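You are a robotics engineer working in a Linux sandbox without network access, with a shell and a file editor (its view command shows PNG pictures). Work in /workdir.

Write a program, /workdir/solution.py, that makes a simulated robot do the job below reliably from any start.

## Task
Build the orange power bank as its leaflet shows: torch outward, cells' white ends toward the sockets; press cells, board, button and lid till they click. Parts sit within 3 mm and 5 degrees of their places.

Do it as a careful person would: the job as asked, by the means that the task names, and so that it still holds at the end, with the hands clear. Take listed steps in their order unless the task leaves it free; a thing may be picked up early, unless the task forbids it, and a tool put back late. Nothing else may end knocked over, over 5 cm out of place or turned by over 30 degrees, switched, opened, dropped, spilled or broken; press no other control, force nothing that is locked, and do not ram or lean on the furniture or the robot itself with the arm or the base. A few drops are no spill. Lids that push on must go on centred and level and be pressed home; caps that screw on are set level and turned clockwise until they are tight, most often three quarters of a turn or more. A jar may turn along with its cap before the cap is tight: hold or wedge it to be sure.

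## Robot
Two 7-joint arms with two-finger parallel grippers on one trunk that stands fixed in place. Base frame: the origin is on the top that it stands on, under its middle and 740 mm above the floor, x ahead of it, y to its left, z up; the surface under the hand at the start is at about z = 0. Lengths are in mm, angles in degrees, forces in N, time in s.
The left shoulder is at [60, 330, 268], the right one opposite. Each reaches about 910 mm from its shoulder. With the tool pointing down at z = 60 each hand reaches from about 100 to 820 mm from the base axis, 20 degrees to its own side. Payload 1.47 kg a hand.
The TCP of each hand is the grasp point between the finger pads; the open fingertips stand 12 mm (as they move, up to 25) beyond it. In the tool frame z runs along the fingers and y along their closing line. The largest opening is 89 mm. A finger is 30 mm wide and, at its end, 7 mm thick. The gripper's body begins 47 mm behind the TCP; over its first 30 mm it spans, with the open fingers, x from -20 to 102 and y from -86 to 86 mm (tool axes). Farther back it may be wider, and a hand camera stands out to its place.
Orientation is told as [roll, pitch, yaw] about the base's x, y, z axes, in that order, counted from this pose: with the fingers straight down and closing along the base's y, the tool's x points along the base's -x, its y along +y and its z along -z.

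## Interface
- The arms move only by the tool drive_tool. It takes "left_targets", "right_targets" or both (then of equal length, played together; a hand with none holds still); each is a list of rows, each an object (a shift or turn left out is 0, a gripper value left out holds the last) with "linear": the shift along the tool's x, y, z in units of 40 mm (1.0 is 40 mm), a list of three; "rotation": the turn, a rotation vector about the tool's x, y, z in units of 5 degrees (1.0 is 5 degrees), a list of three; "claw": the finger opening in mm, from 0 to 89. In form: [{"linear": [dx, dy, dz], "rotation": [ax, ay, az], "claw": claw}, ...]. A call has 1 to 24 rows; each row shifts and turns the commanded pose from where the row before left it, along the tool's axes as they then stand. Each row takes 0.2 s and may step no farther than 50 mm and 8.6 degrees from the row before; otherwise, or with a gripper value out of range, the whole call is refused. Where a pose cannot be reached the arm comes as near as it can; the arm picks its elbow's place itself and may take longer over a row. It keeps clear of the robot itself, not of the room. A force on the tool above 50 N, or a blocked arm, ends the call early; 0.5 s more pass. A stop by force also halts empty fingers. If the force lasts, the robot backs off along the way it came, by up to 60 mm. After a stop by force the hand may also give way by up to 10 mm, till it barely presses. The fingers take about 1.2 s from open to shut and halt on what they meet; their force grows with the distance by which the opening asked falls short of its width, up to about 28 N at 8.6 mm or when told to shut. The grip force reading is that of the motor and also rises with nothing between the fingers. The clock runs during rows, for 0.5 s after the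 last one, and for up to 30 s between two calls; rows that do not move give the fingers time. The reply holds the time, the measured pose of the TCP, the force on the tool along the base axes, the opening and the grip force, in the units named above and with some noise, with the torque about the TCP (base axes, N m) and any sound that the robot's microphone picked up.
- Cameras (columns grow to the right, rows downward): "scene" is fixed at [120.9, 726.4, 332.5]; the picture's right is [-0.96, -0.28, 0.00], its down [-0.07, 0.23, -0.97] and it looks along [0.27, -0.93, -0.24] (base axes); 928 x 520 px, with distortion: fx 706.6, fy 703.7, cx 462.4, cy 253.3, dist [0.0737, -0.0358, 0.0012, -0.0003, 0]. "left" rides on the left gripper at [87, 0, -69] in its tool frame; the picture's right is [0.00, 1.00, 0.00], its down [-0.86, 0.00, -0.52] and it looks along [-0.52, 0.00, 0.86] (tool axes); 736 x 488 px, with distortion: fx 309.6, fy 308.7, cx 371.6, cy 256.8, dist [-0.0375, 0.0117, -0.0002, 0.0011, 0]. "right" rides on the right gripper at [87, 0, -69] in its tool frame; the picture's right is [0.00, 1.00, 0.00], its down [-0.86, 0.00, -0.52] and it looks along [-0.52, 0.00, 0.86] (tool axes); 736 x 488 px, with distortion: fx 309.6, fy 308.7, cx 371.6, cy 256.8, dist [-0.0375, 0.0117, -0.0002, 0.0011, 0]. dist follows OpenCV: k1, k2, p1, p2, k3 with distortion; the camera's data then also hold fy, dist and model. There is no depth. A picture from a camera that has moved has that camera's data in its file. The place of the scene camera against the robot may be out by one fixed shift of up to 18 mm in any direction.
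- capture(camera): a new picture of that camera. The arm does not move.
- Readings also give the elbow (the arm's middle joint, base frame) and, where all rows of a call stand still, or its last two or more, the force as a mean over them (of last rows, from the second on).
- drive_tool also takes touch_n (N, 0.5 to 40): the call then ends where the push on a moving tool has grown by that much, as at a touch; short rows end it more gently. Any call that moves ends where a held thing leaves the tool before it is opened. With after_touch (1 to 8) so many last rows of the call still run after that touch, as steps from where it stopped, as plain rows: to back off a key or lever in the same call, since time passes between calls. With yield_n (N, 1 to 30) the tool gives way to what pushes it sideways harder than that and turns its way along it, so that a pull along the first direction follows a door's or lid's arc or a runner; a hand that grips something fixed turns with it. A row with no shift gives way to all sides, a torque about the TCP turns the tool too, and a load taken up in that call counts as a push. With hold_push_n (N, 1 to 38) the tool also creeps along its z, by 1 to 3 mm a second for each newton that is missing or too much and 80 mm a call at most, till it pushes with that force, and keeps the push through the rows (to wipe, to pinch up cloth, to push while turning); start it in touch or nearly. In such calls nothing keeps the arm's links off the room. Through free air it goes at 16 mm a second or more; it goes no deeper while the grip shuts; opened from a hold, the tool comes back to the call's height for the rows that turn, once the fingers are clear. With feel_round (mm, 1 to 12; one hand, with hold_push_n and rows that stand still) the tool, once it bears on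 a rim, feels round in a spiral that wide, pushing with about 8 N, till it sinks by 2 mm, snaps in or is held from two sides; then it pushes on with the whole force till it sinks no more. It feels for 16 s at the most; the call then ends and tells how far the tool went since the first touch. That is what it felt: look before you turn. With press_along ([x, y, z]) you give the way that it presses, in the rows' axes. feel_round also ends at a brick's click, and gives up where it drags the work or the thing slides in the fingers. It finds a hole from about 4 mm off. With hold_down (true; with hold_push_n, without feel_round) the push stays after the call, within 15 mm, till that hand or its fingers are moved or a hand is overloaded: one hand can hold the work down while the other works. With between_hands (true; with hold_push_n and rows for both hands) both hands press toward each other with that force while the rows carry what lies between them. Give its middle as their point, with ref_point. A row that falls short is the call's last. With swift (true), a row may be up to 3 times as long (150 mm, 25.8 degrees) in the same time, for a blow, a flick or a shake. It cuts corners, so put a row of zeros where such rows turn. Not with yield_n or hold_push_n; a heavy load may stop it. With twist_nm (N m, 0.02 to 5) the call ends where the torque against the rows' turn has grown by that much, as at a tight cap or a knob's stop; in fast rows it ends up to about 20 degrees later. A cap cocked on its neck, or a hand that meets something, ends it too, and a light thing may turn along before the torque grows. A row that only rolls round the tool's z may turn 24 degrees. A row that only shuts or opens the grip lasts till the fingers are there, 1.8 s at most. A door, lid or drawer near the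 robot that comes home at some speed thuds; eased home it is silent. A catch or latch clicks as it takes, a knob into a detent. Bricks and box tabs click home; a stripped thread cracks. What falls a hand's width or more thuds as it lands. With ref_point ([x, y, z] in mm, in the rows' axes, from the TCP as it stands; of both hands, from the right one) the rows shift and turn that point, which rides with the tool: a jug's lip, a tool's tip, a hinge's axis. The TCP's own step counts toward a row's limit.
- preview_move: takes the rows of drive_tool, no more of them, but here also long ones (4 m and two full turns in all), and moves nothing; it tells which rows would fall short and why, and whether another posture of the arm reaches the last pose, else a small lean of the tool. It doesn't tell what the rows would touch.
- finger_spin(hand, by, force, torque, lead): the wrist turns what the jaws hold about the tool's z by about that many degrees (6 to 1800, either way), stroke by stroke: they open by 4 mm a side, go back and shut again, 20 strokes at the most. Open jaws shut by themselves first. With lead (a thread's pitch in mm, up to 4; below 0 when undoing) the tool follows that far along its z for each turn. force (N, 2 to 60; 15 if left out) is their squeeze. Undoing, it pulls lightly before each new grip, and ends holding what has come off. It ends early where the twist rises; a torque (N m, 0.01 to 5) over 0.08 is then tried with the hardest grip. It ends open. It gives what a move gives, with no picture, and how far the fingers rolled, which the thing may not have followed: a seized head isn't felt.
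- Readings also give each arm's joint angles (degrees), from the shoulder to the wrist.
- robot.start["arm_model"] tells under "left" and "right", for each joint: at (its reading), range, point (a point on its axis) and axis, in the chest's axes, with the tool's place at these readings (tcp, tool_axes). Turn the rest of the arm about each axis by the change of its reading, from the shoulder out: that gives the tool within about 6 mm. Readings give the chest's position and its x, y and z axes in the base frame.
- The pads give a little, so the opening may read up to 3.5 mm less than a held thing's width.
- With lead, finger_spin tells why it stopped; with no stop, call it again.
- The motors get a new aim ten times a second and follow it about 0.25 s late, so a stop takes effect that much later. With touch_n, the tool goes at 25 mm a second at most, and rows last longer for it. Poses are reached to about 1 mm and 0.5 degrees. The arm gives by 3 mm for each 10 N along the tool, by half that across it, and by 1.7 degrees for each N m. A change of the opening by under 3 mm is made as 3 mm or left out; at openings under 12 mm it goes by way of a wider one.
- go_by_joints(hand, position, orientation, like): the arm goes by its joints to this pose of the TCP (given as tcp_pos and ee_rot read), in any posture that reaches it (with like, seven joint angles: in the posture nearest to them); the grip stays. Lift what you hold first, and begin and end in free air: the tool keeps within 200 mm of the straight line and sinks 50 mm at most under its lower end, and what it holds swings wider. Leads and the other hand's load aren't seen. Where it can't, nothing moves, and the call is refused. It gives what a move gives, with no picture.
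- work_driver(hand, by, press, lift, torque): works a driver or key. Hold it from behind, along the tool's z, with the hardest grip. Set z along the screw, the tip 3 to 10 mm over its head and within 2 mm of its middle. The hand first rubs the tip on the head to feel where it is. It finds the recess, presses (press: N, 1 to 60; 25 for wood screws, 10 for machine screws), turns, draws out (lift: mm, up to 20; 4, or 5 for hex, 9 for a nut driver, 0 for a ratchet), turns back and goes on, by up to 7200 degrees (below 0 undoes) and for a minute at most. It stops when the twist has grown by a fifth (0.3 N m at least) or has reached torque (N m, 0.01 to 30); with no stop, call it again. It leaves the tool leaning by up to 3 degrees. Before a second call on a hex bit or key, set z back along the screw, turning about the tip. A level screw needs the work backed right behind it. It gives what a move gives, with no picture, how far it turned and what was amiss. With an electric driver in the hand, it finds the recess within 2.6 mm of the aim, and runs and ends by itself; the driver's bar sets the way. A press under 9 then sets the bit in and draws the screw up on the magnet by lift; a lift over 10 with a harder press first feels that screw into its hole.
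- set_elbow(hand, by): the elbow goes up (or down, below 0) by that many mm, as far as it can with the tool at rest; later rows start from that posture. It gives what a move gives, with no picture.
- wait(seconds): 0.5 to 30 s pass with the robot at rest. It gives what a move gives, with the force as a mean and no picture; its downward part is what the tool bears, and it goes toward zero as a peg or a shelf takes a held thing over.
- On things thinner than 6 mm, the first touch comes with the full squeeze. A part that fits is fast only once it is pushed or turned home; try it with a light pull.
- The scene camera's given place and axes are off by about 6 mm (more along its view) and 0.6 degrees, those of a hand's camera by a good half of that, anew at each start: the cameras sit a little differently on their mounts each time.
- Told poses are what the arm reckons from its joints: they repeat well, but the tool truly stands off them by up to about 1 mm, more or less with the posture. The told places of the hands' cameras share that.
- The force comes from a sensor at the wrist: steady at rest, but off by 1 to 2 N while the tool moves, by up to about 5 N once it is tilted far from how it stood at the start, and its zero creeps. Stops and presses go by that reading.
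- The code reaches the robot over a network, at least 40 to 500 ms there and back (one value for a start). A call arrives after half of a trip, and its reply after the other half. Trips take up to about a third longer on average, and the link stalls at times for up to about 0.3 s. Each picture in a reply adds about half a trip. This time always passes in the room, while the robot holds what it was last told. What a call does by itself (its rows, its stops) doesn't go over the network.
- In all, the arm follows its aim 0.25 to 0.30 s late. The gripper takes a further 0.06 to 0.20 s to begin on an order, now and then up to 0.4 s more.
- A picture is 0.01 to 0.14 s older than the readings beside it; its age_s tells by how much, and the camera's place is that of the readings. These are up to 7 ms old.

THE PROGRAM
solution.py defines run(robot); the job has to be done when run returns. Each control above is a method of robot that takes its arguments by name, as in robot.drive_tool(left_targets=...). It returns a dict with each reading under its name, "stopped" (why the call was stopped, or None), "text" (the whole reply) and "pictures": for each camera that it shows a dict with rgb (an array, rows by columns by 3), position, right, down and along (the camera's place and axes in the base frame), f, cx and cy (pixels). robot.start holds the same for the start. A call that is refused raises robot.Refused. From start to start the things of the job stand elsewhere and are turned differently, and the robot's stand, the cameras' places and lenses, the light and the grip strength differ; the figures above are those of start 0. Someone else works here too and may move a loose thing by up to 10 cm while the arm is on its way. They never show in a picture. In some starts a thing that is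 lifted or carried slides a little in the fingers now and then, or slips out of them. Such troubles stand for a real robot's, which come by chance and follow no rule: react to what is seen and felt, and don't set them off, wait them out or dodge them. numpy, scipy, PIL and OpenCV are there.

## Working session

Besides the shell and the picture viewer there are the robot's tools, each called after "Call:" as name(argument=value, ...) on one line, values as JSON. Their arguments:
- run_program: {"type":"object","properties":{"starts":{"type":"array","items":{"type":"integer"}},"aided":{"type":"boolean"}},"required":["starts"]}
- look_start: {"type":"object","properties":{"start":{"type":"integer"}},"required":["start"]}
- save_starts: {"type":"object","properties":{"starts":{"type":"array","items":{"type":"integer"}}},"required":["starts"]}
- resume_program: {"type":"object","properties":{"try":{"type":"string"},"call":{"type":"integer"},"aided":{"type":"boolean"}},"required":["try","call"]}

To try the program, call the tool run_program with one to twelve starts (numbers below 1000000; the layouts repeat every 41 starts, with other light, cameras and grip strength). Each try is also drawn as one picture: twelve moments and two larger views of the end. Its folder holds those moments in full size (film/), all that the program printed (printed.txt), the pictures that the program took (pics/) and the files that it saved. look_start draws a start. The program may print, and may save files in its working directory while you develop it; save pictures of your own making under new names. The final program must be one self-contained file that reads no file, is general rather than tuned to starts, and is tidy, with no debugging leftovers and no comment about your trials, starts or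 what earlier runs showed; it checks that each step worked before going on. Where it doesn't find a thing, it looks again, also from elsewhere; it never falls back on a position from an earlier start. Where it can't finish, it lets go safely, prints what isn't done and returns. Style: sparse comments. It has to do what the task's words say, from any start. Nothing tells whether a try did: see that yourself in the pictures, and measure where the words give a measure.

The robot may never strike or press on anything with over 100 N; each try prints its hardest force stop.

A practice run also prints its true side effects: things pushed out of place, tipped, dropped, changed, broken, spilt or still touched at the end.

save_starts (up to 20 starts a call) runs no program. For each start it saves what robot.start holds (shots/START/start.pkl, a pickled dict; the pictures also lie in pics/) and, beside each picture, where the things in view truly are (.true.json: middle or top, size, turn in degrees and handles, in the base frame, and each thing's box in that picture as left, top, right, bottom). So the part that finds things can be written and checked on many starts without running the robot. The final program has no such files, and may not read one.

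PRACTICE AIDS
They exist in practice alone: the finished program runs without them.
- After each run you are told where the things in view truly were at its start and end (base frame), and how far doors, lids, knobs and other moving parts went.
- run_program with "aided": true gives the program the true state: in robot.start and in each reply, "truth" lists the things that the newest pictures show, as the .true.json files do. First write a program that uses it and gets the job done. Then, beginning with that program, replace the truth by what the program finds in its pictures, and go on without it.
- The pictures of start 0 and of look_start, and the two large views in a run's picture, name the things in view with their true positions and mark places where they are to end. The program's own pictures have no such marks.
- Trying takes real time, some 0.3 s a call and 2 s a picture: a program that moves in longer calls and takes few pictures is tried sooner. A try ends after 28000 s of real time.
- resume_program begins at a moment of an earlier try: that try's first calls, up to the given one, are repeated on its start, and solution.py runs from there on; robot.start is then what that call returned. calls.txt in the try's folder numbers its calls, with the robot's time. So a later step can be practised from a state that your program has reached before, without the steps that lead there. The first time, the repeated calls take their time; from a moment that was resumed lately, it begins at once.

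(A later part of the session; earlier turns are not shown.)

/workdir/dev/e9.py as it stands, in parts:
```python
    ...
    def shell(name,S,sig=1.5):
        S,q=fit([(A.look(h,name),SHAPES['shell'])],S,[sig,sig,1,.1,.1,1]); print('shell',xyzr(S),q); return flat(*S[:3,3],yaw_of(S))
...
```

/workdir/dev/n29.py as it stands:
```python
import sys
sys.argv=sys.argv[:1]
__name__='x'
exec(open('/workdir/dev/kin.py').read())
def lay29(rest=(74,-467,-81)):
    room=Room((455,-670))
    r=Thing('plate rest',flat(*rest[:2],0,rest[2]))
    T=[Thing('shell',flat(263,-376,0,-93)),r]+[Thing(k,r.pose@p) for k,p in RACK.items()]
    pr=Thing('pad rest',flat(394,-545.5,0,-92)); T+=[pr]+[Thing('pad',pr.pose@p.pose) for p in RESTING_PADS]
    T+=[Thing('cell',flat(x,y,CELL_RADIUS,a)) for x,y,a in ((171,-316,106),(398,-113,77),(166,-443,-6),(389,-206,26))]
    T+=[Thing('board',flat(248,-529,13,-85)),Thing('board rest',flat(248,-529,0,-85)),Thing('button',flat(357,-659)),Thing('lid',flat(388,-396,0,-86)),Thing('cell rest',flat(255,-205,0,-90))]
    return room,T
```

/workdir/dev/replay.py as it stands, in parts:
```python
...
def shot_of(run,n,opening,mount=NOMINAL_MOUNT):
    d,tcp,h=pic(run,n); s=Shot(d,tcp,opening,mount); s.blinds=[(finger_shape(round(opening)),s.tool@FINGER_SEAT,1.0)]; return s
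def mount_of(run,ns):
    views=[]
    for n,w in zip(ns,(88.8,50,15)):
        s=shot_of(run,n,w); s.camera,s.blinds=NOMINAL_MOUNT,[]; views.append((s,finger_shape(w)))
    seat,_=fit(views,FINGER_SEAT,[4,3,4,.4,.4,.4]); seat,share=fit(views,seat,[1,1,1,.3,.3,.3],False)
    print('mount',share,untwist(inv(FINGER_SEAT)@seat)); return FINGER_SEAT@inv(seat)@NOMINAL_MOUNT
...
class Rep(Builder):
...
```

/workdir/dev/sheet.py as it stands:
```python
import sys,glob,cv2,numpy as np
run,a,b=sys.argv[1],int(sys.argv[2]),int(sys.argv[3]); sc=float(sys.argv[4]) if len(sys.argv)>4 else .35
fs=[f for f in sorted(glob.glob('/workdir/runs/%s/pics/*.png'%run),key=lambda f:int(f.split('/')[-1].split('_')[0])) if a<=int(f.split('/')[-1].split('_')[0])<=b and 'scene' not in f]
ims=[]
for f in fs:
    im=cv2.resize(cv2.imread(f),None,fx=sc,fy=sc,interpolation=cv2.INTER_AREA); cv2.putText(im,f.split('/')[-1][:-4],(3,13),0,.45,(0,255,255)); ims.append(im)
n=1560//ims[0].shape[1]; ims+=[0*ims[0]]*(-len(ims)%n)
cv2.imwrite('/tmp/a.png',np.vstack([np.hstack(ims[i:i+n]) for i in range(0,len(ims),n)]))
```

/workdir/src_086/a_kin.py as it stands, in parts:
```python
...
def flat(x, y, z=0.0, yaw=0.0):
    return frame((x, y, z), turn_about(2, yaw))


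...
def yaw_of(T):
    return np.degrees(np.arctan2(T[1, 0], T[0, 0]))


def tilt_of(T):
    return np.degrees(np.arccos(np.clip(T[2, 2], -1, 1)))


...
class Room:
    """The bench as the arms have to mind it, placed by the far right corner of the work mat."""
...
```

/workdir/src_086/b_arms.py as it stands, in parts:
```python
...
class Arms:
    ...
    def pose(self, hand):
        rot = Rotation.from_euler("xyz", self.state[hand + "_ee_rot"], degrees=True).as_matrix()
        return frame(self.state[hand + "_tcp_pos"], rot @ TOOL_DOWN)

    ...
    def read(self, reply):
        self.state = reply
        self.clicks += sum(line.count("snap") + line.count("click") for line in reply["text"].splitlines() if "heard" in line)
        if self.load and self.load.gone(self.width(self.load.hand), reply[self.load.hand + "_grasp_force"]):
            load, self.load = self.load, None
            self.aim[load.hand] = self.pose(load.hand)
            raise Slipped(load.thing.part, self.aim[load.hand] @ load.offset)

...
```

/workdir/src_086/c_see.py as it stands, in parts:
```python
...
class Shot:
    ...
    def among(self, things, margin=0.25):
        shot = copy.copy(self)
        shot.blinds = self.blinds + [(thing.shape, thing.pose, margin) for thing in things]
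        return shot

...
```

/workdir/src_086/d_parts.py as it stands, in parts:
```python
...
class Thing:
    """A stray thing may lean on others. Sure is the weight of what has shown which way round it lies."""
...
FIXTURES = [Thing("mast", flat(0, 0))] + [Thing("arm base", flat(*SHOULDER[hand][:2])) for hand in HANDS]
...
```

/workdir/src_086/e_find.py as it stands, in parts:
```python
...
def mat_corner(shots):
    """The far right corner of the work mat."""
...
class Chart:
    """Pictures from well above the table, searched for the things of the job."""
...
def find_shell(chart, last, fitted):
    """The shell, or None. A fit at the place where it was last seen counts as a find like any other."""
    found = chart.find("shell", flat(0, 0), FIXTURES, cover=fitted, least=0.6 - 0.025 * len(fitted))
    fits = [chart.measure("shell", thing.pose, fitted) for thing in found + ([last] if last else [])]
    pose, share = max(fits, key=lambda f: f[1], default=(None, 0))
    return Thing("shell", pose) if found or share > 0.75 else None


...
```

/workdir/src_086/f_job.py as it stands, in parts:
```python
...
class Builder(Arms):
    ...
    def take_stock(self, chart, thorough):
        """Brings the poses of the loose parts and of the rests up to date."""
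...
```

Call:
run_program(starts=[272,278,290,291,292,293,294,295,296,298,299,300])

```text
start 272: the program ran to its end; ended at 822 s after 568 calls; force stops 0; side effects: none; picture: runs/086_start272/film.png
truly, at the start (base frame, mm): orange bank shell middle [390.0, -414.0, 6.0], turned -174.0 degrees; white torch plate middle [174.0, -235.0, 15.0], turned -71.0 degrees; blue contact plate middle [187.0, -271.0, 15.0], turned -71.0 degrees; black socket plate middle [199.0, -307.0, 15.0], turned -71.0 degrees; grey foam pad middle [414.0, -298.0, 15.0], turned -83.0 degrees; grey foam pad middle [475.0, -291.0, 15.0], turned -83.0 degrees; green battery cell middle [340.0, 127.0, 9.0], turned 142.0 degrees; green battery cell middle [214.0, -74.0, 9.0], turned -58.0 degrees; green battery cell middle [277.0, -247.0, 9.0], turned 103.0 degrees; green battery cell middle [354.0, -54.0, 9.0], turned 61.0 degrees; red power board middle [342.0, -284.0, 17.0], turned -84.0 degrees; yellow push button middle [302.0, -342.0, 7.0], turned -61.0 degrees; orange bank lid middle [388.0, -133.0, 7.0], turned 1.0 degrees; leaflet middle [621.0, -154.0, 133.0], turned -89.0 degrees; power board rest middle [342.0, -283.0, 7.0], turned -84.0 degrees; white cell rest middle [305.0, 45.0, 3.0], turned -90.0 degrees
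truly, at the end (base frame, mm): orange bank shell middle [441.0, 24.0, 6.0], turned -99.0 degrees; red power board middle [430.0, -46.0, 14.0], turned -99.0 degrees; yellow push button middle [431.0, -38.0, 21.0], turned 59.0 degrees; orange bank lid middle [441.0, 24.0, 20.0], turned -99.0 degrees; purple back cover middle [325.0, 450.0, 35.0], turned -90.0 degrees; leaflet middle [619.0, 450.0, 133.0], turned -90.0 degrees; clamped phone middle [329.0, 450.0, 19.0], turned -90.0 degrees
The power bank is built.

start 278: the program ran to its end; ended at 1077 s after 675 calls; force stops 0; side effects: none; picture: runs/086_start278/film.png
truly, at the start (base frame, mm): orange bank shell middle [157.0, -481.0, 6.0], turned 4.0 degrees; white torch plate middle [207.0, -559.0, 15.0], turned -122.0 degrees; blue contact plate middle [187.0, -592.0, 15.0], turned -122.0 degrees; black socket plate middle [167.0, -624.0, 15.0], turned -122.0 degrees; grey foam pad middle [420.0, -640.0, 15.0], turned -88.0 degrees; grey foam pad middle [482.0, -637.0, 15.0], turned -88.0 degrees; green battery cell middle [225.0, -317.0, 9.0], turned -101.0 degrees; green battery cell middle [476.0, -84.0, 9.0], turned -19.0 degrees; green battery cell middle [331.0, -365.0, 9.0], turned 175.0 degrees; green battery cell middle [135.0, -245.0, 9.0], turned 176.0 degrees; red power board middle [322.0, -500.0, 17.0], turned -113.0 degrees; yellow push button middle [355.0, -560.0, 7.0], turned -155.0 degrees; orange bank lid middle [447.0, -421.0, 7.0], turned -115.0 degrees; white cell rest middle [370.0, -214.0, 3.0], turned -110.0 degrees; leaflet middle [619.0, 150.0, 133.0], turned -90.0 degrees; purple back cover middle [325.0, 150.0, 35.0], turned -90.0 degrees
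truly, at the end (base frame, mm): orange bank shell middle [201.0, -462.0, 6.0], turned 33.0 degrees; white torch plate middle [124.0, -511.0, 14.0], turned 33.0 degrees; blue contact plate middle [186.0, -471.0, 14.0], turned 33.0 degrees; black socket plate middle [277.0, -414.0, 14.0], turned 33.0 degrees; grey foam pad middle [156.0, -491.0, 23.0], turned -147.0 degrees; grey foam pad middle [216.0, -452.0, 23.0], turned -147.0 degrees; green battery cell middle [211.0, -443.0, 12.0], turned 33.0 degrees; green battery cell middle [150.0, -482.0, 12.0], turned 33.0 degrees; green battery cell middle [223.0, -461.0, 12.0], turned 33.0 degrees; red power board middle [261.0, -424.0, 14.0], turned 34.0 degrees; yellow push button middle [254.0, -428.0, 21.0], turned 84.0 degrees; orange bank lid middle [201.0, -462.0, 20.0], turned 33.0 degrees
The power bank is built.

start 290: the program ran to its end; ended at 1037 s after 650 calls; force stops 0; side effects: none; picture: runs/086_start290/film.png
truly, at the start (base frame, mm): orange bank shell middle [235.0, -368.0, 6.0], turned 42.0 degrees; white torch plate middle [218.0, -506.0, 15.0], turned -103.0 degrees; blue contact plate middle [210.0, -543.0, 15.0], turned -103.0 degrees; black socket plate middle [202.0, -580.0, 15.0], turned -103.0 degrees; grey foam pad middle [364.0, -555.0, 15.0], turned -90.0 degrees; grey foam pad middle [426.0, -555.0, 15.0], turned -90.0 degrees; green battery cell middle [81.0, -501.0, 9.0], turned 64.0 degrees; green battery cell middle [277.0, -89.0, 9.0], turned 140.0 degrees; green battery cell middle [433.0, -459.0, 9.0], turned -94.0 degrees; red power board middle [295.0, -540.0, 17.0], turned -93.0 degrees; yellow push button middle [214.0, -647.0, 7.0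], turned -47.0 degrees; orange bank lid middle [372.0, -382.0, 7.0], turned -89.0 degrees; grey plate rest middle [210.0, -543.0, 5.0], turned -103.0 degrees; leaflet middle [569.0, 200.0, 133.0], turned -90.0 degrees; power board rest middle [295.0, -539.0, 7.0], turned -93.0 degrees; white cell rest middle [255.0, -205.0, 3.0], turned -90.0 degrees
truly, at the end (base frame, mm): orange bank shell middle [235.0, -368.0, 6.0], turned 43.0 degrees; black socket plate middle [301.0, -306.0, 14.0], turned 43.0 degrees; red power board middle [287.0, -319.0, 14.0], turned 45.0 degrees; yellow push button middle [281.0, -325.0, 21.0], turned -53.0 degrees; orange bank lid middle [235.0, -368.0, 20.0], turned 43.0 degrees; red scrap tray middle [330.0, 355.0, 10.0], turned -90.0 degrees; leaflet middle [569.0, 200.0, 133.0], turned -90.0 degrees; port board rest middle [215.0, 335.0, 7.0], turned -90.0 degrees
The power bank is built.

start 291: the program ran to its end; ended at 702 s after 503 calls; force stops 0; side effects: none; picture: runs/086_start291/film.png
truly, at the start (base frame, mm): orange bank shell middle [328.0, -119.0, 6.0], turned -89.0 degrees; white torch plate middle [192.0, -199.0, 15.0], turned -87.0 degrees; blue contact plate middle [194.0, -237.0, 15.0], turned -87.0 degrees; black socket plate middle [196.0, -275.0, 15.0], turned -87.0 degrees; grey foam pad middle [408.0, -188.0, 15.0], turned -86.0 degrees; grey foam pad middle [470.0, -184.0, 15.0], turned -86.0 degrees; green battery cell middle [334.0, 22.0, 13.0], turned 128.0 degrees; green battery cell middle [153.0, -58.0, 9.0], turned -143.0 degrees; green battery cell middle [245.0, -129.0, 9.0], turned 59.0 degrees; green battery cell middle [169.0, 106.0, 9.0], turned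 -1.0 degrees; red power board middle [292.0, -309.0, 17.0], turned -63.0 degrees; yellow push button middle [130.0, -222.0, 7.0], turned 35.0 degrees; orange bank lid middle [455.0, 23.0, 7.0], turned -93.0 degrees; white cell rest middle [333.0, 42.0, 3.0], turned -87.0 degrees; foam pad rest middle [439.0, -186.0, 7.0], turned -86.0 degrees; power board rest middle [291.0, -308.0, 7.0], turned -63.0 degrees
truly, at the end (base frame, mm): orange bank shell middle [323.0, -119.0, 6.0], turned -88.0 degrees; red power board middle [326.0, -190.0, 14.0], turned -87.0 degrees; yellow push button middle [326.0, -182.0, 21.0], turned -60.0 degrees; orange bank lid middle [323.0, -119.0, 20.0], turned -88.0 degrees; purple back cover middle [325.0, 450.0, 35.0], turned -90.0 degrees; leaflet middle [619.0, 450.0, 133.0], turned -90.0 degrees; clamped phone middle [329.0, 450.0, 19.0], turned -90.0 degrees; red scrap tray middle [380.0, 605.0, 10.0], turned -90.0 degrees; port board rest middle [265.0, 585.0, 7.0], turned -90.0 degrees
The power bank is built.

start 292: the program ran to its end; ended at 753 s after 556 calls; force stops 0; side effects: none; picture: runs/086_start292/film.png
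truly, at the start (base frame, mm): orange bank shell middle [281.0, -376.0, 6.0], turned 149.0 degrees; white torch plate middle [247.0, -536.0, 15.0], turned -90.0 degrees; blue contact plate middle [246.0, -574.0, 15.0], turned -90.0 degrees; black socket plate middle [246.0, -612.0, 15.0], turned -90.0 degrees; grey foam pad middle [317.0, -684.0, 15.0], turned -87.0 degrees; grey foam pad middle [379.0, -681.0, 15.0], turned -87.0 degrees; green battery cell middle [141.0, -572.0, 9.0], turned -28.0 degrees; green battery cell middle [162.0, -245.0, 9.0], turned 4.0 degrees; green battery cell middle [456.0, -259.0, 9.0], turned 26.0 degrees; green battery cell middle [290.0, -152.0, 9.0], turned -151.0 degrees; red power board middle [335.0, -545.0, 17.0], turned -86.0 degrees; yellow push button middle [258.0, -658.0, 7.0], turned -84.0 degrees; orange bank lid middle [440.0, -470.0, 7.0], turned 81.0 degrees; leaflet middle [619.0, 150.0, 133.0], turned -90.0 degrees; purple back cover middle [325.0, 150.0, 35.0], turned -90.0 degrees; grey plate rest middle [246.0, -574.0, 5.0], turned -90.0 degrees
truly, at the end (base frame, mm): orange bank shell middle [282.0, -374.0, 6.0], turned 149.0 degrees; white torch plate middle [359.0, -421.0, 14.0], turned 149.0 degrees; blue contact plate middle [296.0, -383.0, 14.0], turned 148.0 degrees; black socket plate middle [205.0, -327.0, 14.0], turned 149.0 degrees; grey foam pad middle [266.0, -364.0, 23.0], turned -31.0 degrees; grey foam pad middle [328.0, -402.0, 23.0], turned 148.0 degrees; green battery cell middle [260.0, -374.0, 12.0], turned 149.0 degrees; green battery cell middle [272.0, -355.0, 12.0], turned 149.0 degrees; green battery cell middle [333.0, -393.0, 12.0], turned 148.0 degrees; green battery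 cell middle [322.0, -412.0, 12.0], turned 148.0 degrees; red power board middle [221.0, -337.0, 14.0], turned 150.0 degrees; yellow push button middle [228.0, -341.0, 21.0], turned -153.0 degrees; orange bank lid middle [282.0, -374.0, 20.0], turned 148.0 degrees; red scrap tray middle [380.0, 305.0, 10.0], turned -90.0 degrees; port board rest middle [265.0, 285.0, 7.0], turned -90.0 degrees
The power bank is built.

start 293: the program ran to its end; ended at 778 s after 585 calls; force stops 0; side effects: none; picture: runs/086_start293/film.png
truly, at the start (base frame, mm): orange bank shell middle [203.0, -122.0, 6.0], turned -138.0 degrees; white torch plate middle [252.0, -307.0, 15.0], turned -107.0 degrees; blue contact plate middle [241.0, -343.0, 15.0], turned -107.0 degrees; black socket plate middle [230.0, -379.0, 15.0], turned -107.0 degrees; grey foam pad middle [421.0, -204.0, 15.0], turned -94.0 degrees; grey foam pad middle [483.0, -209.0, 15.0], turned -94.0 degrees; green battery cell middle [335.0, 186.0, 9.0], turned -166.0 degrees; green battery cell middle [296.0, 121.0, 9.0], turned -111.0 degrees; green battery cell middle [370.0, 103.0, 11.0], turned -97.0 degrees; green battery cell middle [142.0, 78.0, 9.0], turned -132.0 degrees; red power board middle [344.0, -237.0, 17.0], turned -97.0 degrees; yellow push button middle [336.0, -367.0, 7.0], turned 28.0 degrees; orange bank lid middle [441.0, 65.0, 7.0], turned -93.0 degrees; leaflet middle [618.0, -118.0, 133.0], turned -90.0 degrees; white cell rest middle [305.0, 45.0, 3.0], turned -90.0 degrees; foam pad rest middle [452.0, -206.0, 7.0], turned -94.0 degrees
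truly, at the end (base frame, mm): orange bank shell middle [202.0, -120.0, 6.0], turned -139.0 degrees; white torch plate middle [270.0, -60.0, 14.0], turned -138.0 degrees; red power board middle [148.0, -167.0, 14.0], turned -139.0 degrees; yellow push button middle [155.0, -162.0, 21.0], turned 3.0 degrees; orange bank lid middle [202.0, -120.0, 20.0], turned -139.0 degrees; leaflet middle [619.0, 450.0, 133.0], turned -90.0 degrees
The power bank is built.

start 294: the program ran to its end; ended at 828 s after 554 calls; force stops 0; side effects: none; picture: runs/086_start294/film.png
truly, at the start (base frame, mm): orange bank shell middle [177.0, -87.0, 6.0], turned 9.0 degrees; white torch plate middle [200.0, -253.0, 15.0], turned -76.0 degrees; blue contact plate middle [209.0, -290.0, 15.0], turned -76.0 degrees; black socket plate middle [217.0, -327.0, 15.0], turned -76.0 degrees; grey foam pad middle [381.0, -363.0, 15.0], turned -93.0 degrees; grey foam pad middle [443.0, -366.0, 15.0], turned -93.0 degrees; green battery cell middle [203.0, -176.0, 9.0], turned -133.0 degrees; green battery cell middle [316.0, -62.0, 9.0], turned -95.0 degrees; green battery cell middle [161.0, 40.0, 9.0], turned 17.0 degrees; green battery cell middle [337.0, -174.0, 9.0], turned 107.0 degrees; red power board middle [328.0, -259.0, 17.0], turned -93.0 degrees; yellow push button middle [313.0, -331.0, 7.0], turned 133.0 degrees; orange bank lid middle [440.0, -85.0, 7.0], turned 84.0 degrees; leaflet middle [617.0, -101.0, 133.0], turned -92.0 degrees; foam pad rest middle [412.0, -365.0, 7.0], turned -93.0 degrees; power board rest middle [328.0, -258.0, 7.0], turned -93.0 degrees
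truly, at the end (base frame, mm): orange bank shell middle [182.0, -88.0, 6.0], turned 8.0 degrees; white torch plate middle [92.0, -101.0, 14.0], turned 8.0 degrees; blue contact plate middle [165.0, -90.0, 14.0], turned 8.0 degrees; black socket plate middle [271.0, -74.0, 14.0], turned 8.0 degrees; grey foam pad middle [128.0, -96.0, 23.0], turned -172.0 degrees; green battery cell middle [130.0, -106.0, 12.0], turned 8.0 degrees; green battery cell middle [127.0, -84.0, 12.0], turned 8.0 degrees; green battery cell middle [202.0, -96.0, 12.0], turned 8.0 degrees; green battery cell middle [199.0, -74.0, 12.0], turned 8.0 degrees; red power board middle [252.0, -78.0, 14.0], turned 9.0 degrees; yellow push button middle [244.0, -79.0, 21.0], turned 30.0 degrees; orange bank lid middle [182.0, -88.0, 20.0], turned 8.0 degrees; leaflet middle [619.0, 450.0, 133.0], turned -90.0 degrees
The power bank is built.

start 295: the program ran to its end; ended at 879 s after 570 calls; force stops 0; side effects: none; picture: runs/086_start295/film.png
truly, at the start (base frame, mm): orange bank shell middle [285.0, 93.0, 6.0], turned -180.0 degrees; white torch plate middle [183.0, -359.0, 15.0], turned -86.0 degrees; blue contact plate middle [186.0, -397.0, 15.0], turned -86.0 degrees; black socket plate middle [188.0, -435.0, 15.0], turned -86.0 degrees; grey foam pad middle [326.0, -493.0, 15.0], turned -85.0 degrees; grey foam pad middle [388.0, -487.0, 15.0], turned -85.0 degrees; green battery cell middle [253.0, -154.0, 9.0], turned -128.0 degrees; green battery cell middle [289.0, -217.0, 9.0], turned 169.0 degrees; green battery cell middle [453.0, -105.0, 9.0], turned 87.0 degrees; green battery cell middle [372.0, -192.0, 9.0], turned -19.0 degrees; red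 power board middle [396.0, -380.0, 17.0], turned -89.0 degrees; yellow push button middle [232.0, -224.0, 7.0], turned -120.0 degrees; orange bank lid middle [368.0, -290.0, 7.0], turned 173.0 degrees; foam pad rest middle [357.0, -490.0, 7.0], turned -85.0 degrees; power board rest middle [396.0, -379.0, 7.0], turned -89.0 degrees; white cell rest middle [305.0, -55.0, 3.0], turned -90.0 degrees
truly, at the end (base frame, mm): orange bank shell middle [281.0, 87.0, 6.0], turned -179.0 degrees; white torch plate middle [371.0, 88.0, 14.0], turned -179.0 degrees; blue contact plate middle [297.0, 87.0, 14.0], turned -179.0 degrees; black socket plate middle [190.0, 86.0, 14.0], turned -179.0 degrees; green battery cell middle [262.0, 75.0, 12.0], turned -179.0 degrees; green battery cell middle [262.0, 98.0, 12.0], turned -179.0 degrees; green battery cell middle [334.0, 76.0, 12.0], turned -179.0 degrees; green battery cell middle [334.0, 98.0, 12.0], turned -179.0 degrees; red power board middle [210.0, 86.0, 14.0], turned -178.0 degrees; yellow push button middle [218.0, 86.0, 21.0], turned -79.0 degrees; orange bank lid middle [281.0, 87.0, 20.0], turned -179.0 degrees; purple back cover middle [325.0, 350.0, 35.0], turned -90.0 degrees; leaflet middle [619.0, 350.0, 133.0], turned -90.0 degrees; clamped phone middle [329.0, 350.0, 19.0], turned -90.0 degrees
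The power bank is built.

start 296: the program ran to its end; ended at 1610 s after 644 calls; force stops 0; side effects: none; picture: runs/086_start296/film.png
truly, at the start (base frame, mm): orange bank shell middle [143.0, -123.0, 6.0], turned 152.0 degrees; white torch plate middle [174.0, -254.0, 15.0], turned -96.0 degrees; blue contact plate middle [170.0, -291.0, 15.0], turned -96.0 degrees; grey foam pad middle [366.0, -303.0, 15.0], turned -86.0 degrees; grey foam pad middle [428.0, -299.0, 15.0], turned -86.0 degrees; green battery cell middle [218.0, 59.0, 13.0], turned -76.0 degrees; green battery cell middle [383.0, 82.0, 9.0], turned 22.0 degrees; green battery cell middle [289.0, 148.0, 9.0], turned -151.0 degrees; green battery cell middle [120.0, 114.0, 9.0], turned 7.0 degrees; red power board middle [259.0, -244.0, 17.0], turned -74.0 degrees; yellow push button middle [284.0, -67.0, 7.0], turned 21.0 degrees; orange bank lid middle [389.0, -119.0, 7.0], turned -94.0 degrees; leaflet middle [568.0, -130.0, 133.0], turned -91.0 degrees; foam pad rest middle [397.0, -301.0, 7.0], turned -86.0 degrees; white cell rest middle [258.0, 29.0, 3.0], turned -86.0 degrees; power board rest middle [259.0, -243.0, 7.0], turned -74.0 degrees
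truly, at the end (base frame, mm): orange bank shell middle [220.0, -109.0, 6.0], turned 152.0 degrees; white torch plate middle [300.0, -150.0, 14.0], turned 153.0 degrees; blue contact plate middle [235.0, -116.0, 14.0], turned 153.0 degrees; black socket plate middle [155.0, -89.0, 13.0], turned -102.0 degrees; grey foam pad middle [366.0, -303.0, 15.0], turned -86.0 degrees; grey foam pad middle [428.0, -299.0, 15.0], turned -86.0 degrees; green battery cell middle [218.0, 59.0, 13.0], turned -76.0 degrees; green battery cell middle [383.0, 82.0, 9.0], turned 22.0 degrees; green battery cell middle [289.0, 148.0, 9.0], turned -151.0 degrees; green battery cell middle [120.0, 114.0, 9.0], turned 7.0 degrees; red power board middle [259.0, -244.0, 17.0], turned -74.0 degrees; yellow push button middle [284.0, -67.0, 7.0], turned 21.0 degrees; orange bank lid middle [389.0, -119.0, 7.0], turned -94.0 degrees; leaflet middle [569.0, 450.0, 133.0], turned -90.0 degrees; purple back cover middle [275.0, 450.0, 35.0], turned -90.0 degrees; clamped phone middle [279.0, 450.0, 19.0], turned -90.0 degrees
Not finished: the socket plate is not where it was. Still to do: fit the socket plate, fit the cell, fit the cell, fit the cell, fit the cell, fit the board, fit the button, fit the pad, fit the pad, fit the lid, settle the plates.

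start 298: the program ran to its end; ended at 1084 s after 665 calls; force stops 0; side effects: none; picture: runs/086_start298/film.png
truly, at the start (base frame, mm): orange bank shell middle [339.0, -119.0, 6.0], turned -96.0 degrees; white torch plate middle [203.0, -244.0, 15.0], turned -88.0 degrees; blue contact plate middle [204.0, -282.0, 15.0], turned -88.0 degrees; black socket plate middle [205.0, -319.0, 15.0], turned -88.0 degrees; grey foam pad middle [335.0, -360.0, 15.0], turned -98.0 degrees; grey foam pad middle [397.0, -369.0, 15.0], turned -98.0 degrees; green battery cell middle [232.0, -131.0, 9.0], turned -149.0 degrees; green battery cell middle [158.0, 24.0, 11.0], turned -140.0 degrees; green battery cell middle [255.0, -189.0, 9.0], turned 168.0 degrees; green battery cell middle [467.0, 86.0, 9.0], turned 86.0 degrees; red power board middle [350.0, -273.0, 17.0], turned -78.0 degrees; yellow push button middle [64.0, -243.0, 7.0], turned 11.0 degrees; orange bank lid middle [443.0, -162.0, 7.0], turned -97.0 degrees; foam pad rest middle [366.0, -365.0, 7.0], turned -98.0 degrees; power board rest middle [350.0, -272.0, 7.0], turned -78.0 degrees; white cell rest middle [254.0, 43.0, 3.0], turned -73.0 degrees
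truly, at the end (base frame, mm): orange bank shell middle [339.0, -121.0, 6.0], turned -96.0 degrees; white torch plate middle [349.0, -31.0, 14.0], turned -96.0 degrees; blue contact plate middle [341.0, -104.0, 14.0], turned -96.0 degrees; black socket plate middle [330.0, -211.0, 14.0], turned -96.0 degrees; grey foam pad middle [345.0, -68.0, 23.0], turned 85.0 degrees; green battery cell middle [334.0, -67.0, 12.0], turned -95.0 degrees; green battery cell middle [327.0, -139.0, 12.0], turned -96.0 degrees; green battery cell middle [349.0, -141.0, 12.0], turned -96.0 degrees; green battery cell middle [356.0, -69.0, 12.0], turned -96.0 degrees; red power board middle [332.0, -192.0, 14.0], turned -97.0 degrees; yellow push button middle [333.0, -184.0, 21.0], turned -166.0 degrees; orange bank lid middle [339.0, -121.0, 20.0], turned -96.0 degrees; purple back cover middle [325.0, 450.0, 35.0], turned -90.0 degrees; leaflet middle [619.0, 450.0, 133.0], turned -90.0 degrees; clamped phone middle [329.0, 450.0, 19.0], turned -90.0 degrees; red scrap tray middle [380.0, 605.0, 10.0], turned -90.0 degrees
The power bank is built.

start 299: the program ran to its end; ended at 695 s after 528 calls; force stops 0; side effects: none; picture: runs/086_start299/film.png
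truly, at the start (base frame, mm): orange bank shell middle [254.0, -65.0, 6.0], turned 2.0 degrees; white torch plate middle [237.0, -203.0, 15.0], turned -97.0 degrees; blue contact plate middle [233.0, -241.0, 15.0], turned -97.0 degrees; black socket plate middle [228.0, -278.0, 15.0], turned -97.0 degrees; grey foam pad middle [283.0, -380.0, 15.0], turned -76.0 degrees; grey foam pad middle [344.0, -365.0, 15.0], turned -76.0 degrees; green battery cell middle [356.0, 30.0, 9.0], turned 159.0 degrees; green battery cell middle [320.0, -155.0, 9.0], turned 46.0 degrees; green battery cell middle [61.0, 100.0, 9.0], turned -124.0 degrees; green battery cell middle [476.0, -101.0, 9.0], turned 113.0 degrees; red power board middle [344.0, -251.0, 17.0], turned -85.0 degrees; yellow push button middle [453.0, -265.0, 7.0], turned -56.0 degrees; orange bank lid middle [407.0, -104.0, 7.0], turned -92.0 degrees; foam pad rest middle [314.0, -372.0, 7.0], turned -76.0 degrees; power board rest middle [344.0, -250.0, 7.0], turned -85.0 degrees; leaflet middle [610.0, -120.0, 133.0], turned -90.0 degrees
truly, at the end (base frame, mm): orange bank shell middle [257.0, -60.0, 6.0], turned 2.0 degrees; red power board middle [328.0, -57.0, 14.0], turned 3.0 degrees; yellow push button middle [320.0, -58.0, 21.0], turned 177.0 degrees; orange bank lid middle [257.0, -60.0, 20.0], turned 2.0 degrees; purple back cover middle [325.0, 450.0, 35.0], turned -90.0 degrees; leaflet middle [619.0, 450.0, 133.0], turned -90.0 degrees; clamped phone middle [329.0, 450.0, 19.0], turned -90.0 degrees
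The power bank is built.

start 300: the program ran to its end; ended at 908 s after 669 calls; force stops 0; side effects: none; picture: runs/086_start300/film.png
truly, at the start (base frame, mm): orange bank shell middle [309.0, -130.0, 6.0], turned -84.0 degrees; white torch plate middle [256.0, -257.0, 15.0], turned -89.0 degrees; blue contact plate middle [256.0, -295.0, 15.0], turned -89.0 degrees; black socket plate middle [257.0, -333.0, 15.0], turned -89.0 degrees; grey foam pad middle [413.0, -298.0, 15.0], turned -88.0 degrees; grey foam pad middle [475.0, -295.0, 15.0], turned -88.0 degrees; green battery cell middle [169.0, -139.0, 9.0], turned -113.0 degrees; green battery cell middle [165.0, -217.0, 9.0], turned -26.0 degrees; green battery cell middle [99.0, 48.0, 9.0], turned 109.0 degrees; green battery cell middle [470.0, -32.0, 9.0], turned -89.0 degrees; red power board middle [331.0, -306.0, 17.0], turned -86.0 degrees; yellow push button middle [303.0, -379.0, 7.0], turned -65.0 degrees; orange bank lid middle [402.0, -137.0, 7.0], turned -96.0 degrees; power board rest middle [331.0, -305.0, 7.0], turned -86.0 degrees; grey plate rest middle [256.0, -295.0, 5.0], turned -89.0 degrees; leaflet middle [619.0, -111.0, 133.0], turned -89.0 degrees
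truly, at the end (base frame, mm): orange bank shell middle [309.0, -129.0, 6.0], turned -85.0 degrees; red power board middle [315.0, -200.0, 14.0], turned -88.0 degrees; yellow push button middle [315.0, -192.0, 21.0], turned 158.0 degrees; orange bank lid middle [309.0, -129.0, 20.0], turned -85.0 degrees; purple back cover middle [325.0, 450.0, 35.0], turned -90.0 degrees; leaflet middle [619.0, 450.0, 133.0], turned -90.0 degrees; clamped phone middle [329.0, 450.0, 19.0], turned -90.0 degrees; red scrap tray middle [380.0, 605.0, 10.0], turned -90.0 degrees
The power bank is built.
```

```bash
cd /workdir; python3 dev/sheet.py 086_start296 150 480 0.27
```

```text
(no output)
```

View /tmp/a.png

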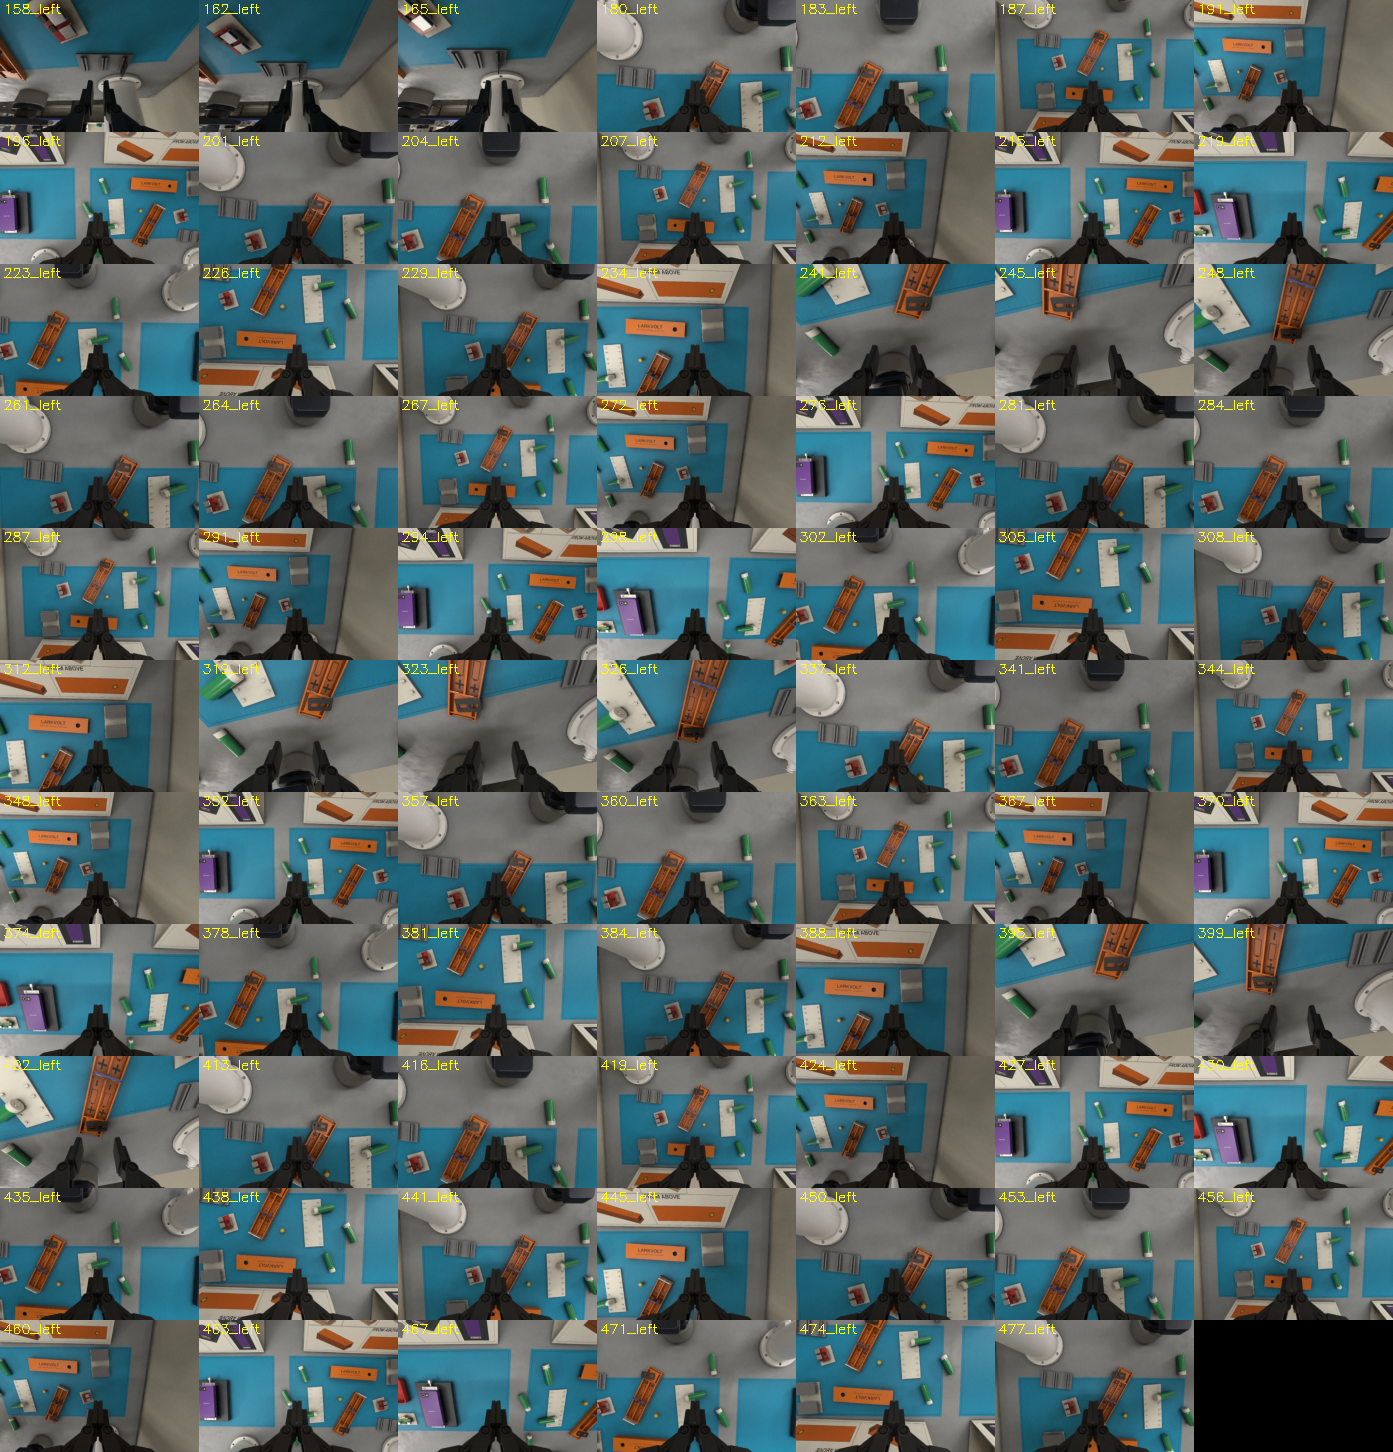

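```bash
cd /workdir; ls runs/086_start296/pics | grep png | sort -n | head -14 | tr '\n' ' '; python3 - <<'E'
import itertools
L=[l.split() for l in open('runs/086_start296/calls.txt') if l[0].isdigit()]
out=[]
for k,g in itertools.groupby(L[140:400],key=lambda l:l[3]):
    g=list(g); out.append('%s:%s%s'%(g[0][0],k[:4],'x%d'%len(g) if len(g)>1 else ''))
print(' '.join(out))
E
cat > /tmp/r5.py <<'E'
exec(open('/workdir/dev/replay.py').read())
del Thing.among
run='086_start296'
ns=sorted(int(f.split('/')[-1].split('_')[0]) for f in glob.glob('/workdir/runs/%s/pics/*.png'%run)); ns=[n for n in ns if n>4]
M={'left':mount_of(run,ns[:3])}
shots=[shot_of(run,n,0,M['left']).among(FIXTURES,2.) for n in ns[3:6]]
B=Rep(); B.mount=M; c=np.array(mat_corner(shots))-[5,0]; B.room=Room(c)
C=Chart(shots,B.room); B.shell=find_shell(C,None,[]); B.take_stock(C,False)
for i in range(2): B.fitted.append(Thing(*B.todo.pop(0)))
B.shell.pose=flat(220,-109,0,152); B.lost['socket plate']=flat(150,-80,20,152)
shots=[shot_of(run,n,0,M['left']).among(FIXTURES,2.) for n in (180,183,187,191,196)]; C=Chart(shots,B.room)
B.shell=find_shell(C,B.shell,B.fitted); B.take_stock(C,False)
th=[t for t in B.loose if 'socket' in t.kind]; print([(t.kind,t.pose[:3,3],yaw_of(t.pose),tilt_of(t.pose)) for t in th])
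pickle.dump((M,c,B.shell.pose,[(t.kind,t.pose,t.stray) for t in B.loose],{k:t.pose for k,t in B.rests.items()}),open('/tmp/s296.pkl','wb'))
E
python3 /tmp/r5.py; python3 - <<'E'
import cv2,numpy as np
a=[cv2.resize(cv2.imread('/workdir/runs/086_start296/pics/%s_left.png'%n)[60:330,150:560],None,fx=1.25,fy=1.25,interpolation=cv2.INTER_CUBIC) for n in (241,245,248,319,323,326)]
cv2.imwrite('/tmp/a.png',np.vstack([np.hstack(a[:3]),np.hstack(a[3:])]))
E
```

```text
000_left.png 000_right.png 000_scene.png 002_left.png 004_right.png 012_left.png 016_left.png 019_left.png 023_left.png 028_left.png 033_left.png 040_left.png 044_left.png 067_left.png 141:drivx3 144:go_bx3 147:wait 148:go_bx2 150:wait 151:capt 152:go_b 153:wait 154:capt 155:go_b 156:wait 157:capt 158:go_bx2 160:wait 161:capt 162:go_bx2 164:wait 165:capt 166:go_bx2 168:wait 169:capt 170:go_b 171:wait 172:capt 173:go_b 174:wait 175:capt 176:go_bx2 178:wait 179:capt 180:go_b 181:wait 182:capt 183:go_b 184:wait 185:capt 186:go_bx2 188:wait 189:capt 190:go_b 191:wait 192:capt 193:go_b 194:wait 195:capt 196:go_bx2 198:wait 199:capt 200:driv 201:go_b 202:prev 203:go_b 204:wait 205:capt 206:go_bx2 208:wait 209:capt 210:go_b 211:wait 212:capt 213:drivx7 220:go_bx2 222:driv 223:wait 224:capt 225:go_b 226:wait 227:capt 228:go_b 229:wait 230:capt 231:go_bx2 233:wait 234:capt 235:go_bx2 237:wait 238:capt 239:go_bx2 241:wait 242:capt 243:go_b 244:wait 245:capt 246:go_b 247:wait 248:capt 249:go_bx2 251:wait 252:capt 253:go_b 254:wait 255:capt 256:go_b 257:wait 258:capt 259:go_bx2 261:wait 262:capt 263:go_b 264:wait 265:capt 266:go_b 267:wait 268:capt 269:go_bx2 271:wait 272:capt 273:driv 274:go_b 275:prev 276:go_b 277:wait 278:capt 279:go_bx2 281:wait 282:capt 283:go_b 284:wait 285:capt 286:drivx7 293:go_b 294:driv 295:wait 296:capt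 297:go_b 298:wait 299:capt 300:go_b 301:wait 302:capt 303:go_bx2 305:wait 306:capt 307:go_bx2 309:wait 310:capt 311:go_bx2 313:wait 314:capt 315:go_b 316:wait 317:capt 318:go_b 319:wait 320:capt 321:go_bx2 323:wait 324:capt 325:go_b 326:wait 327:capt 328:go_b 329:wait 330:capt 331:go_bx2 333:wait 334:capt 335:go_b 336:wait 337:capt 338:go_b 339:wait 340:capt 341:go_bx2 343:wait 344:capt 345:driv 346:go_b 347:prev 348:go_b 349:wait 350:capt 351:go_bx2 353:wait 354:capt 355:go_b 356:wait 357:capt 358:drivx7 365:go_b 366:driv 367:wait 368:capt 369:go_b 370:wait 371:capt 372:go_b 373:wait 374:capt 375:go_bx2 377:wait 378:capt 379:go_b 380:wait 381:capt 382:go_b 383:wait 384:capt 385:go_bx2 387:wait 388:capt 389:go_b 390:wait 391:capt 392:go_b 393:wait 394:capt 395:go_bx2 397:wait 398:capt 399:go_bx2
mount 0.941304277137717 [-3.8 -3.2  2.3  0.3 -0.1  0.3]
   hunt socket plate 0.12 0.00 [142.8 -57.5   2.5] yaw 153 tilt 4
   hunt socket plate 0.12 0.00 [141.6 -59.9   2.5] yaw 153 tilt 5
   hunt socket plate 0.12 0.00 [ 163.  -332.     4.3] yaw -96 tilt 1
   hunt socket plate 0.12 0.00 [ 168.6 -332.6    4.3] yaw -96 tilt 1
   hunt socket plate 0.00 0.00 [121.8 106.3   0.5] yaw 98 tilt 15
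   hunt socket plate 0.00 0.18 [  68.5 -463.7    4. ] yaw 91 tilt 2
   hunt socket plate 0.00 0.00 [114.2 102.6   3.6] yaw 99 tilt 2
   hunt socket plate 0.00 0.09 [121.2  96.4  10.7] yaw 98 tilt 8
   hunt socket plate 0.00 0.16 [  73.3 -468.2   -0. ] yaw 90 tilt 2
   hunt socket plate 0.00 0.04 [ 101.1 -469.1   -0. ] yaw 87 tilt 1
   hunt socket plate 0.00 0.09 [  95.5 -464.7    4. ] yaw 84 tilt 2
   hunt socket plate 0.00 0.06 [ 464.1 -338.3   20.6] yaw 84 tilt 90
[]
```

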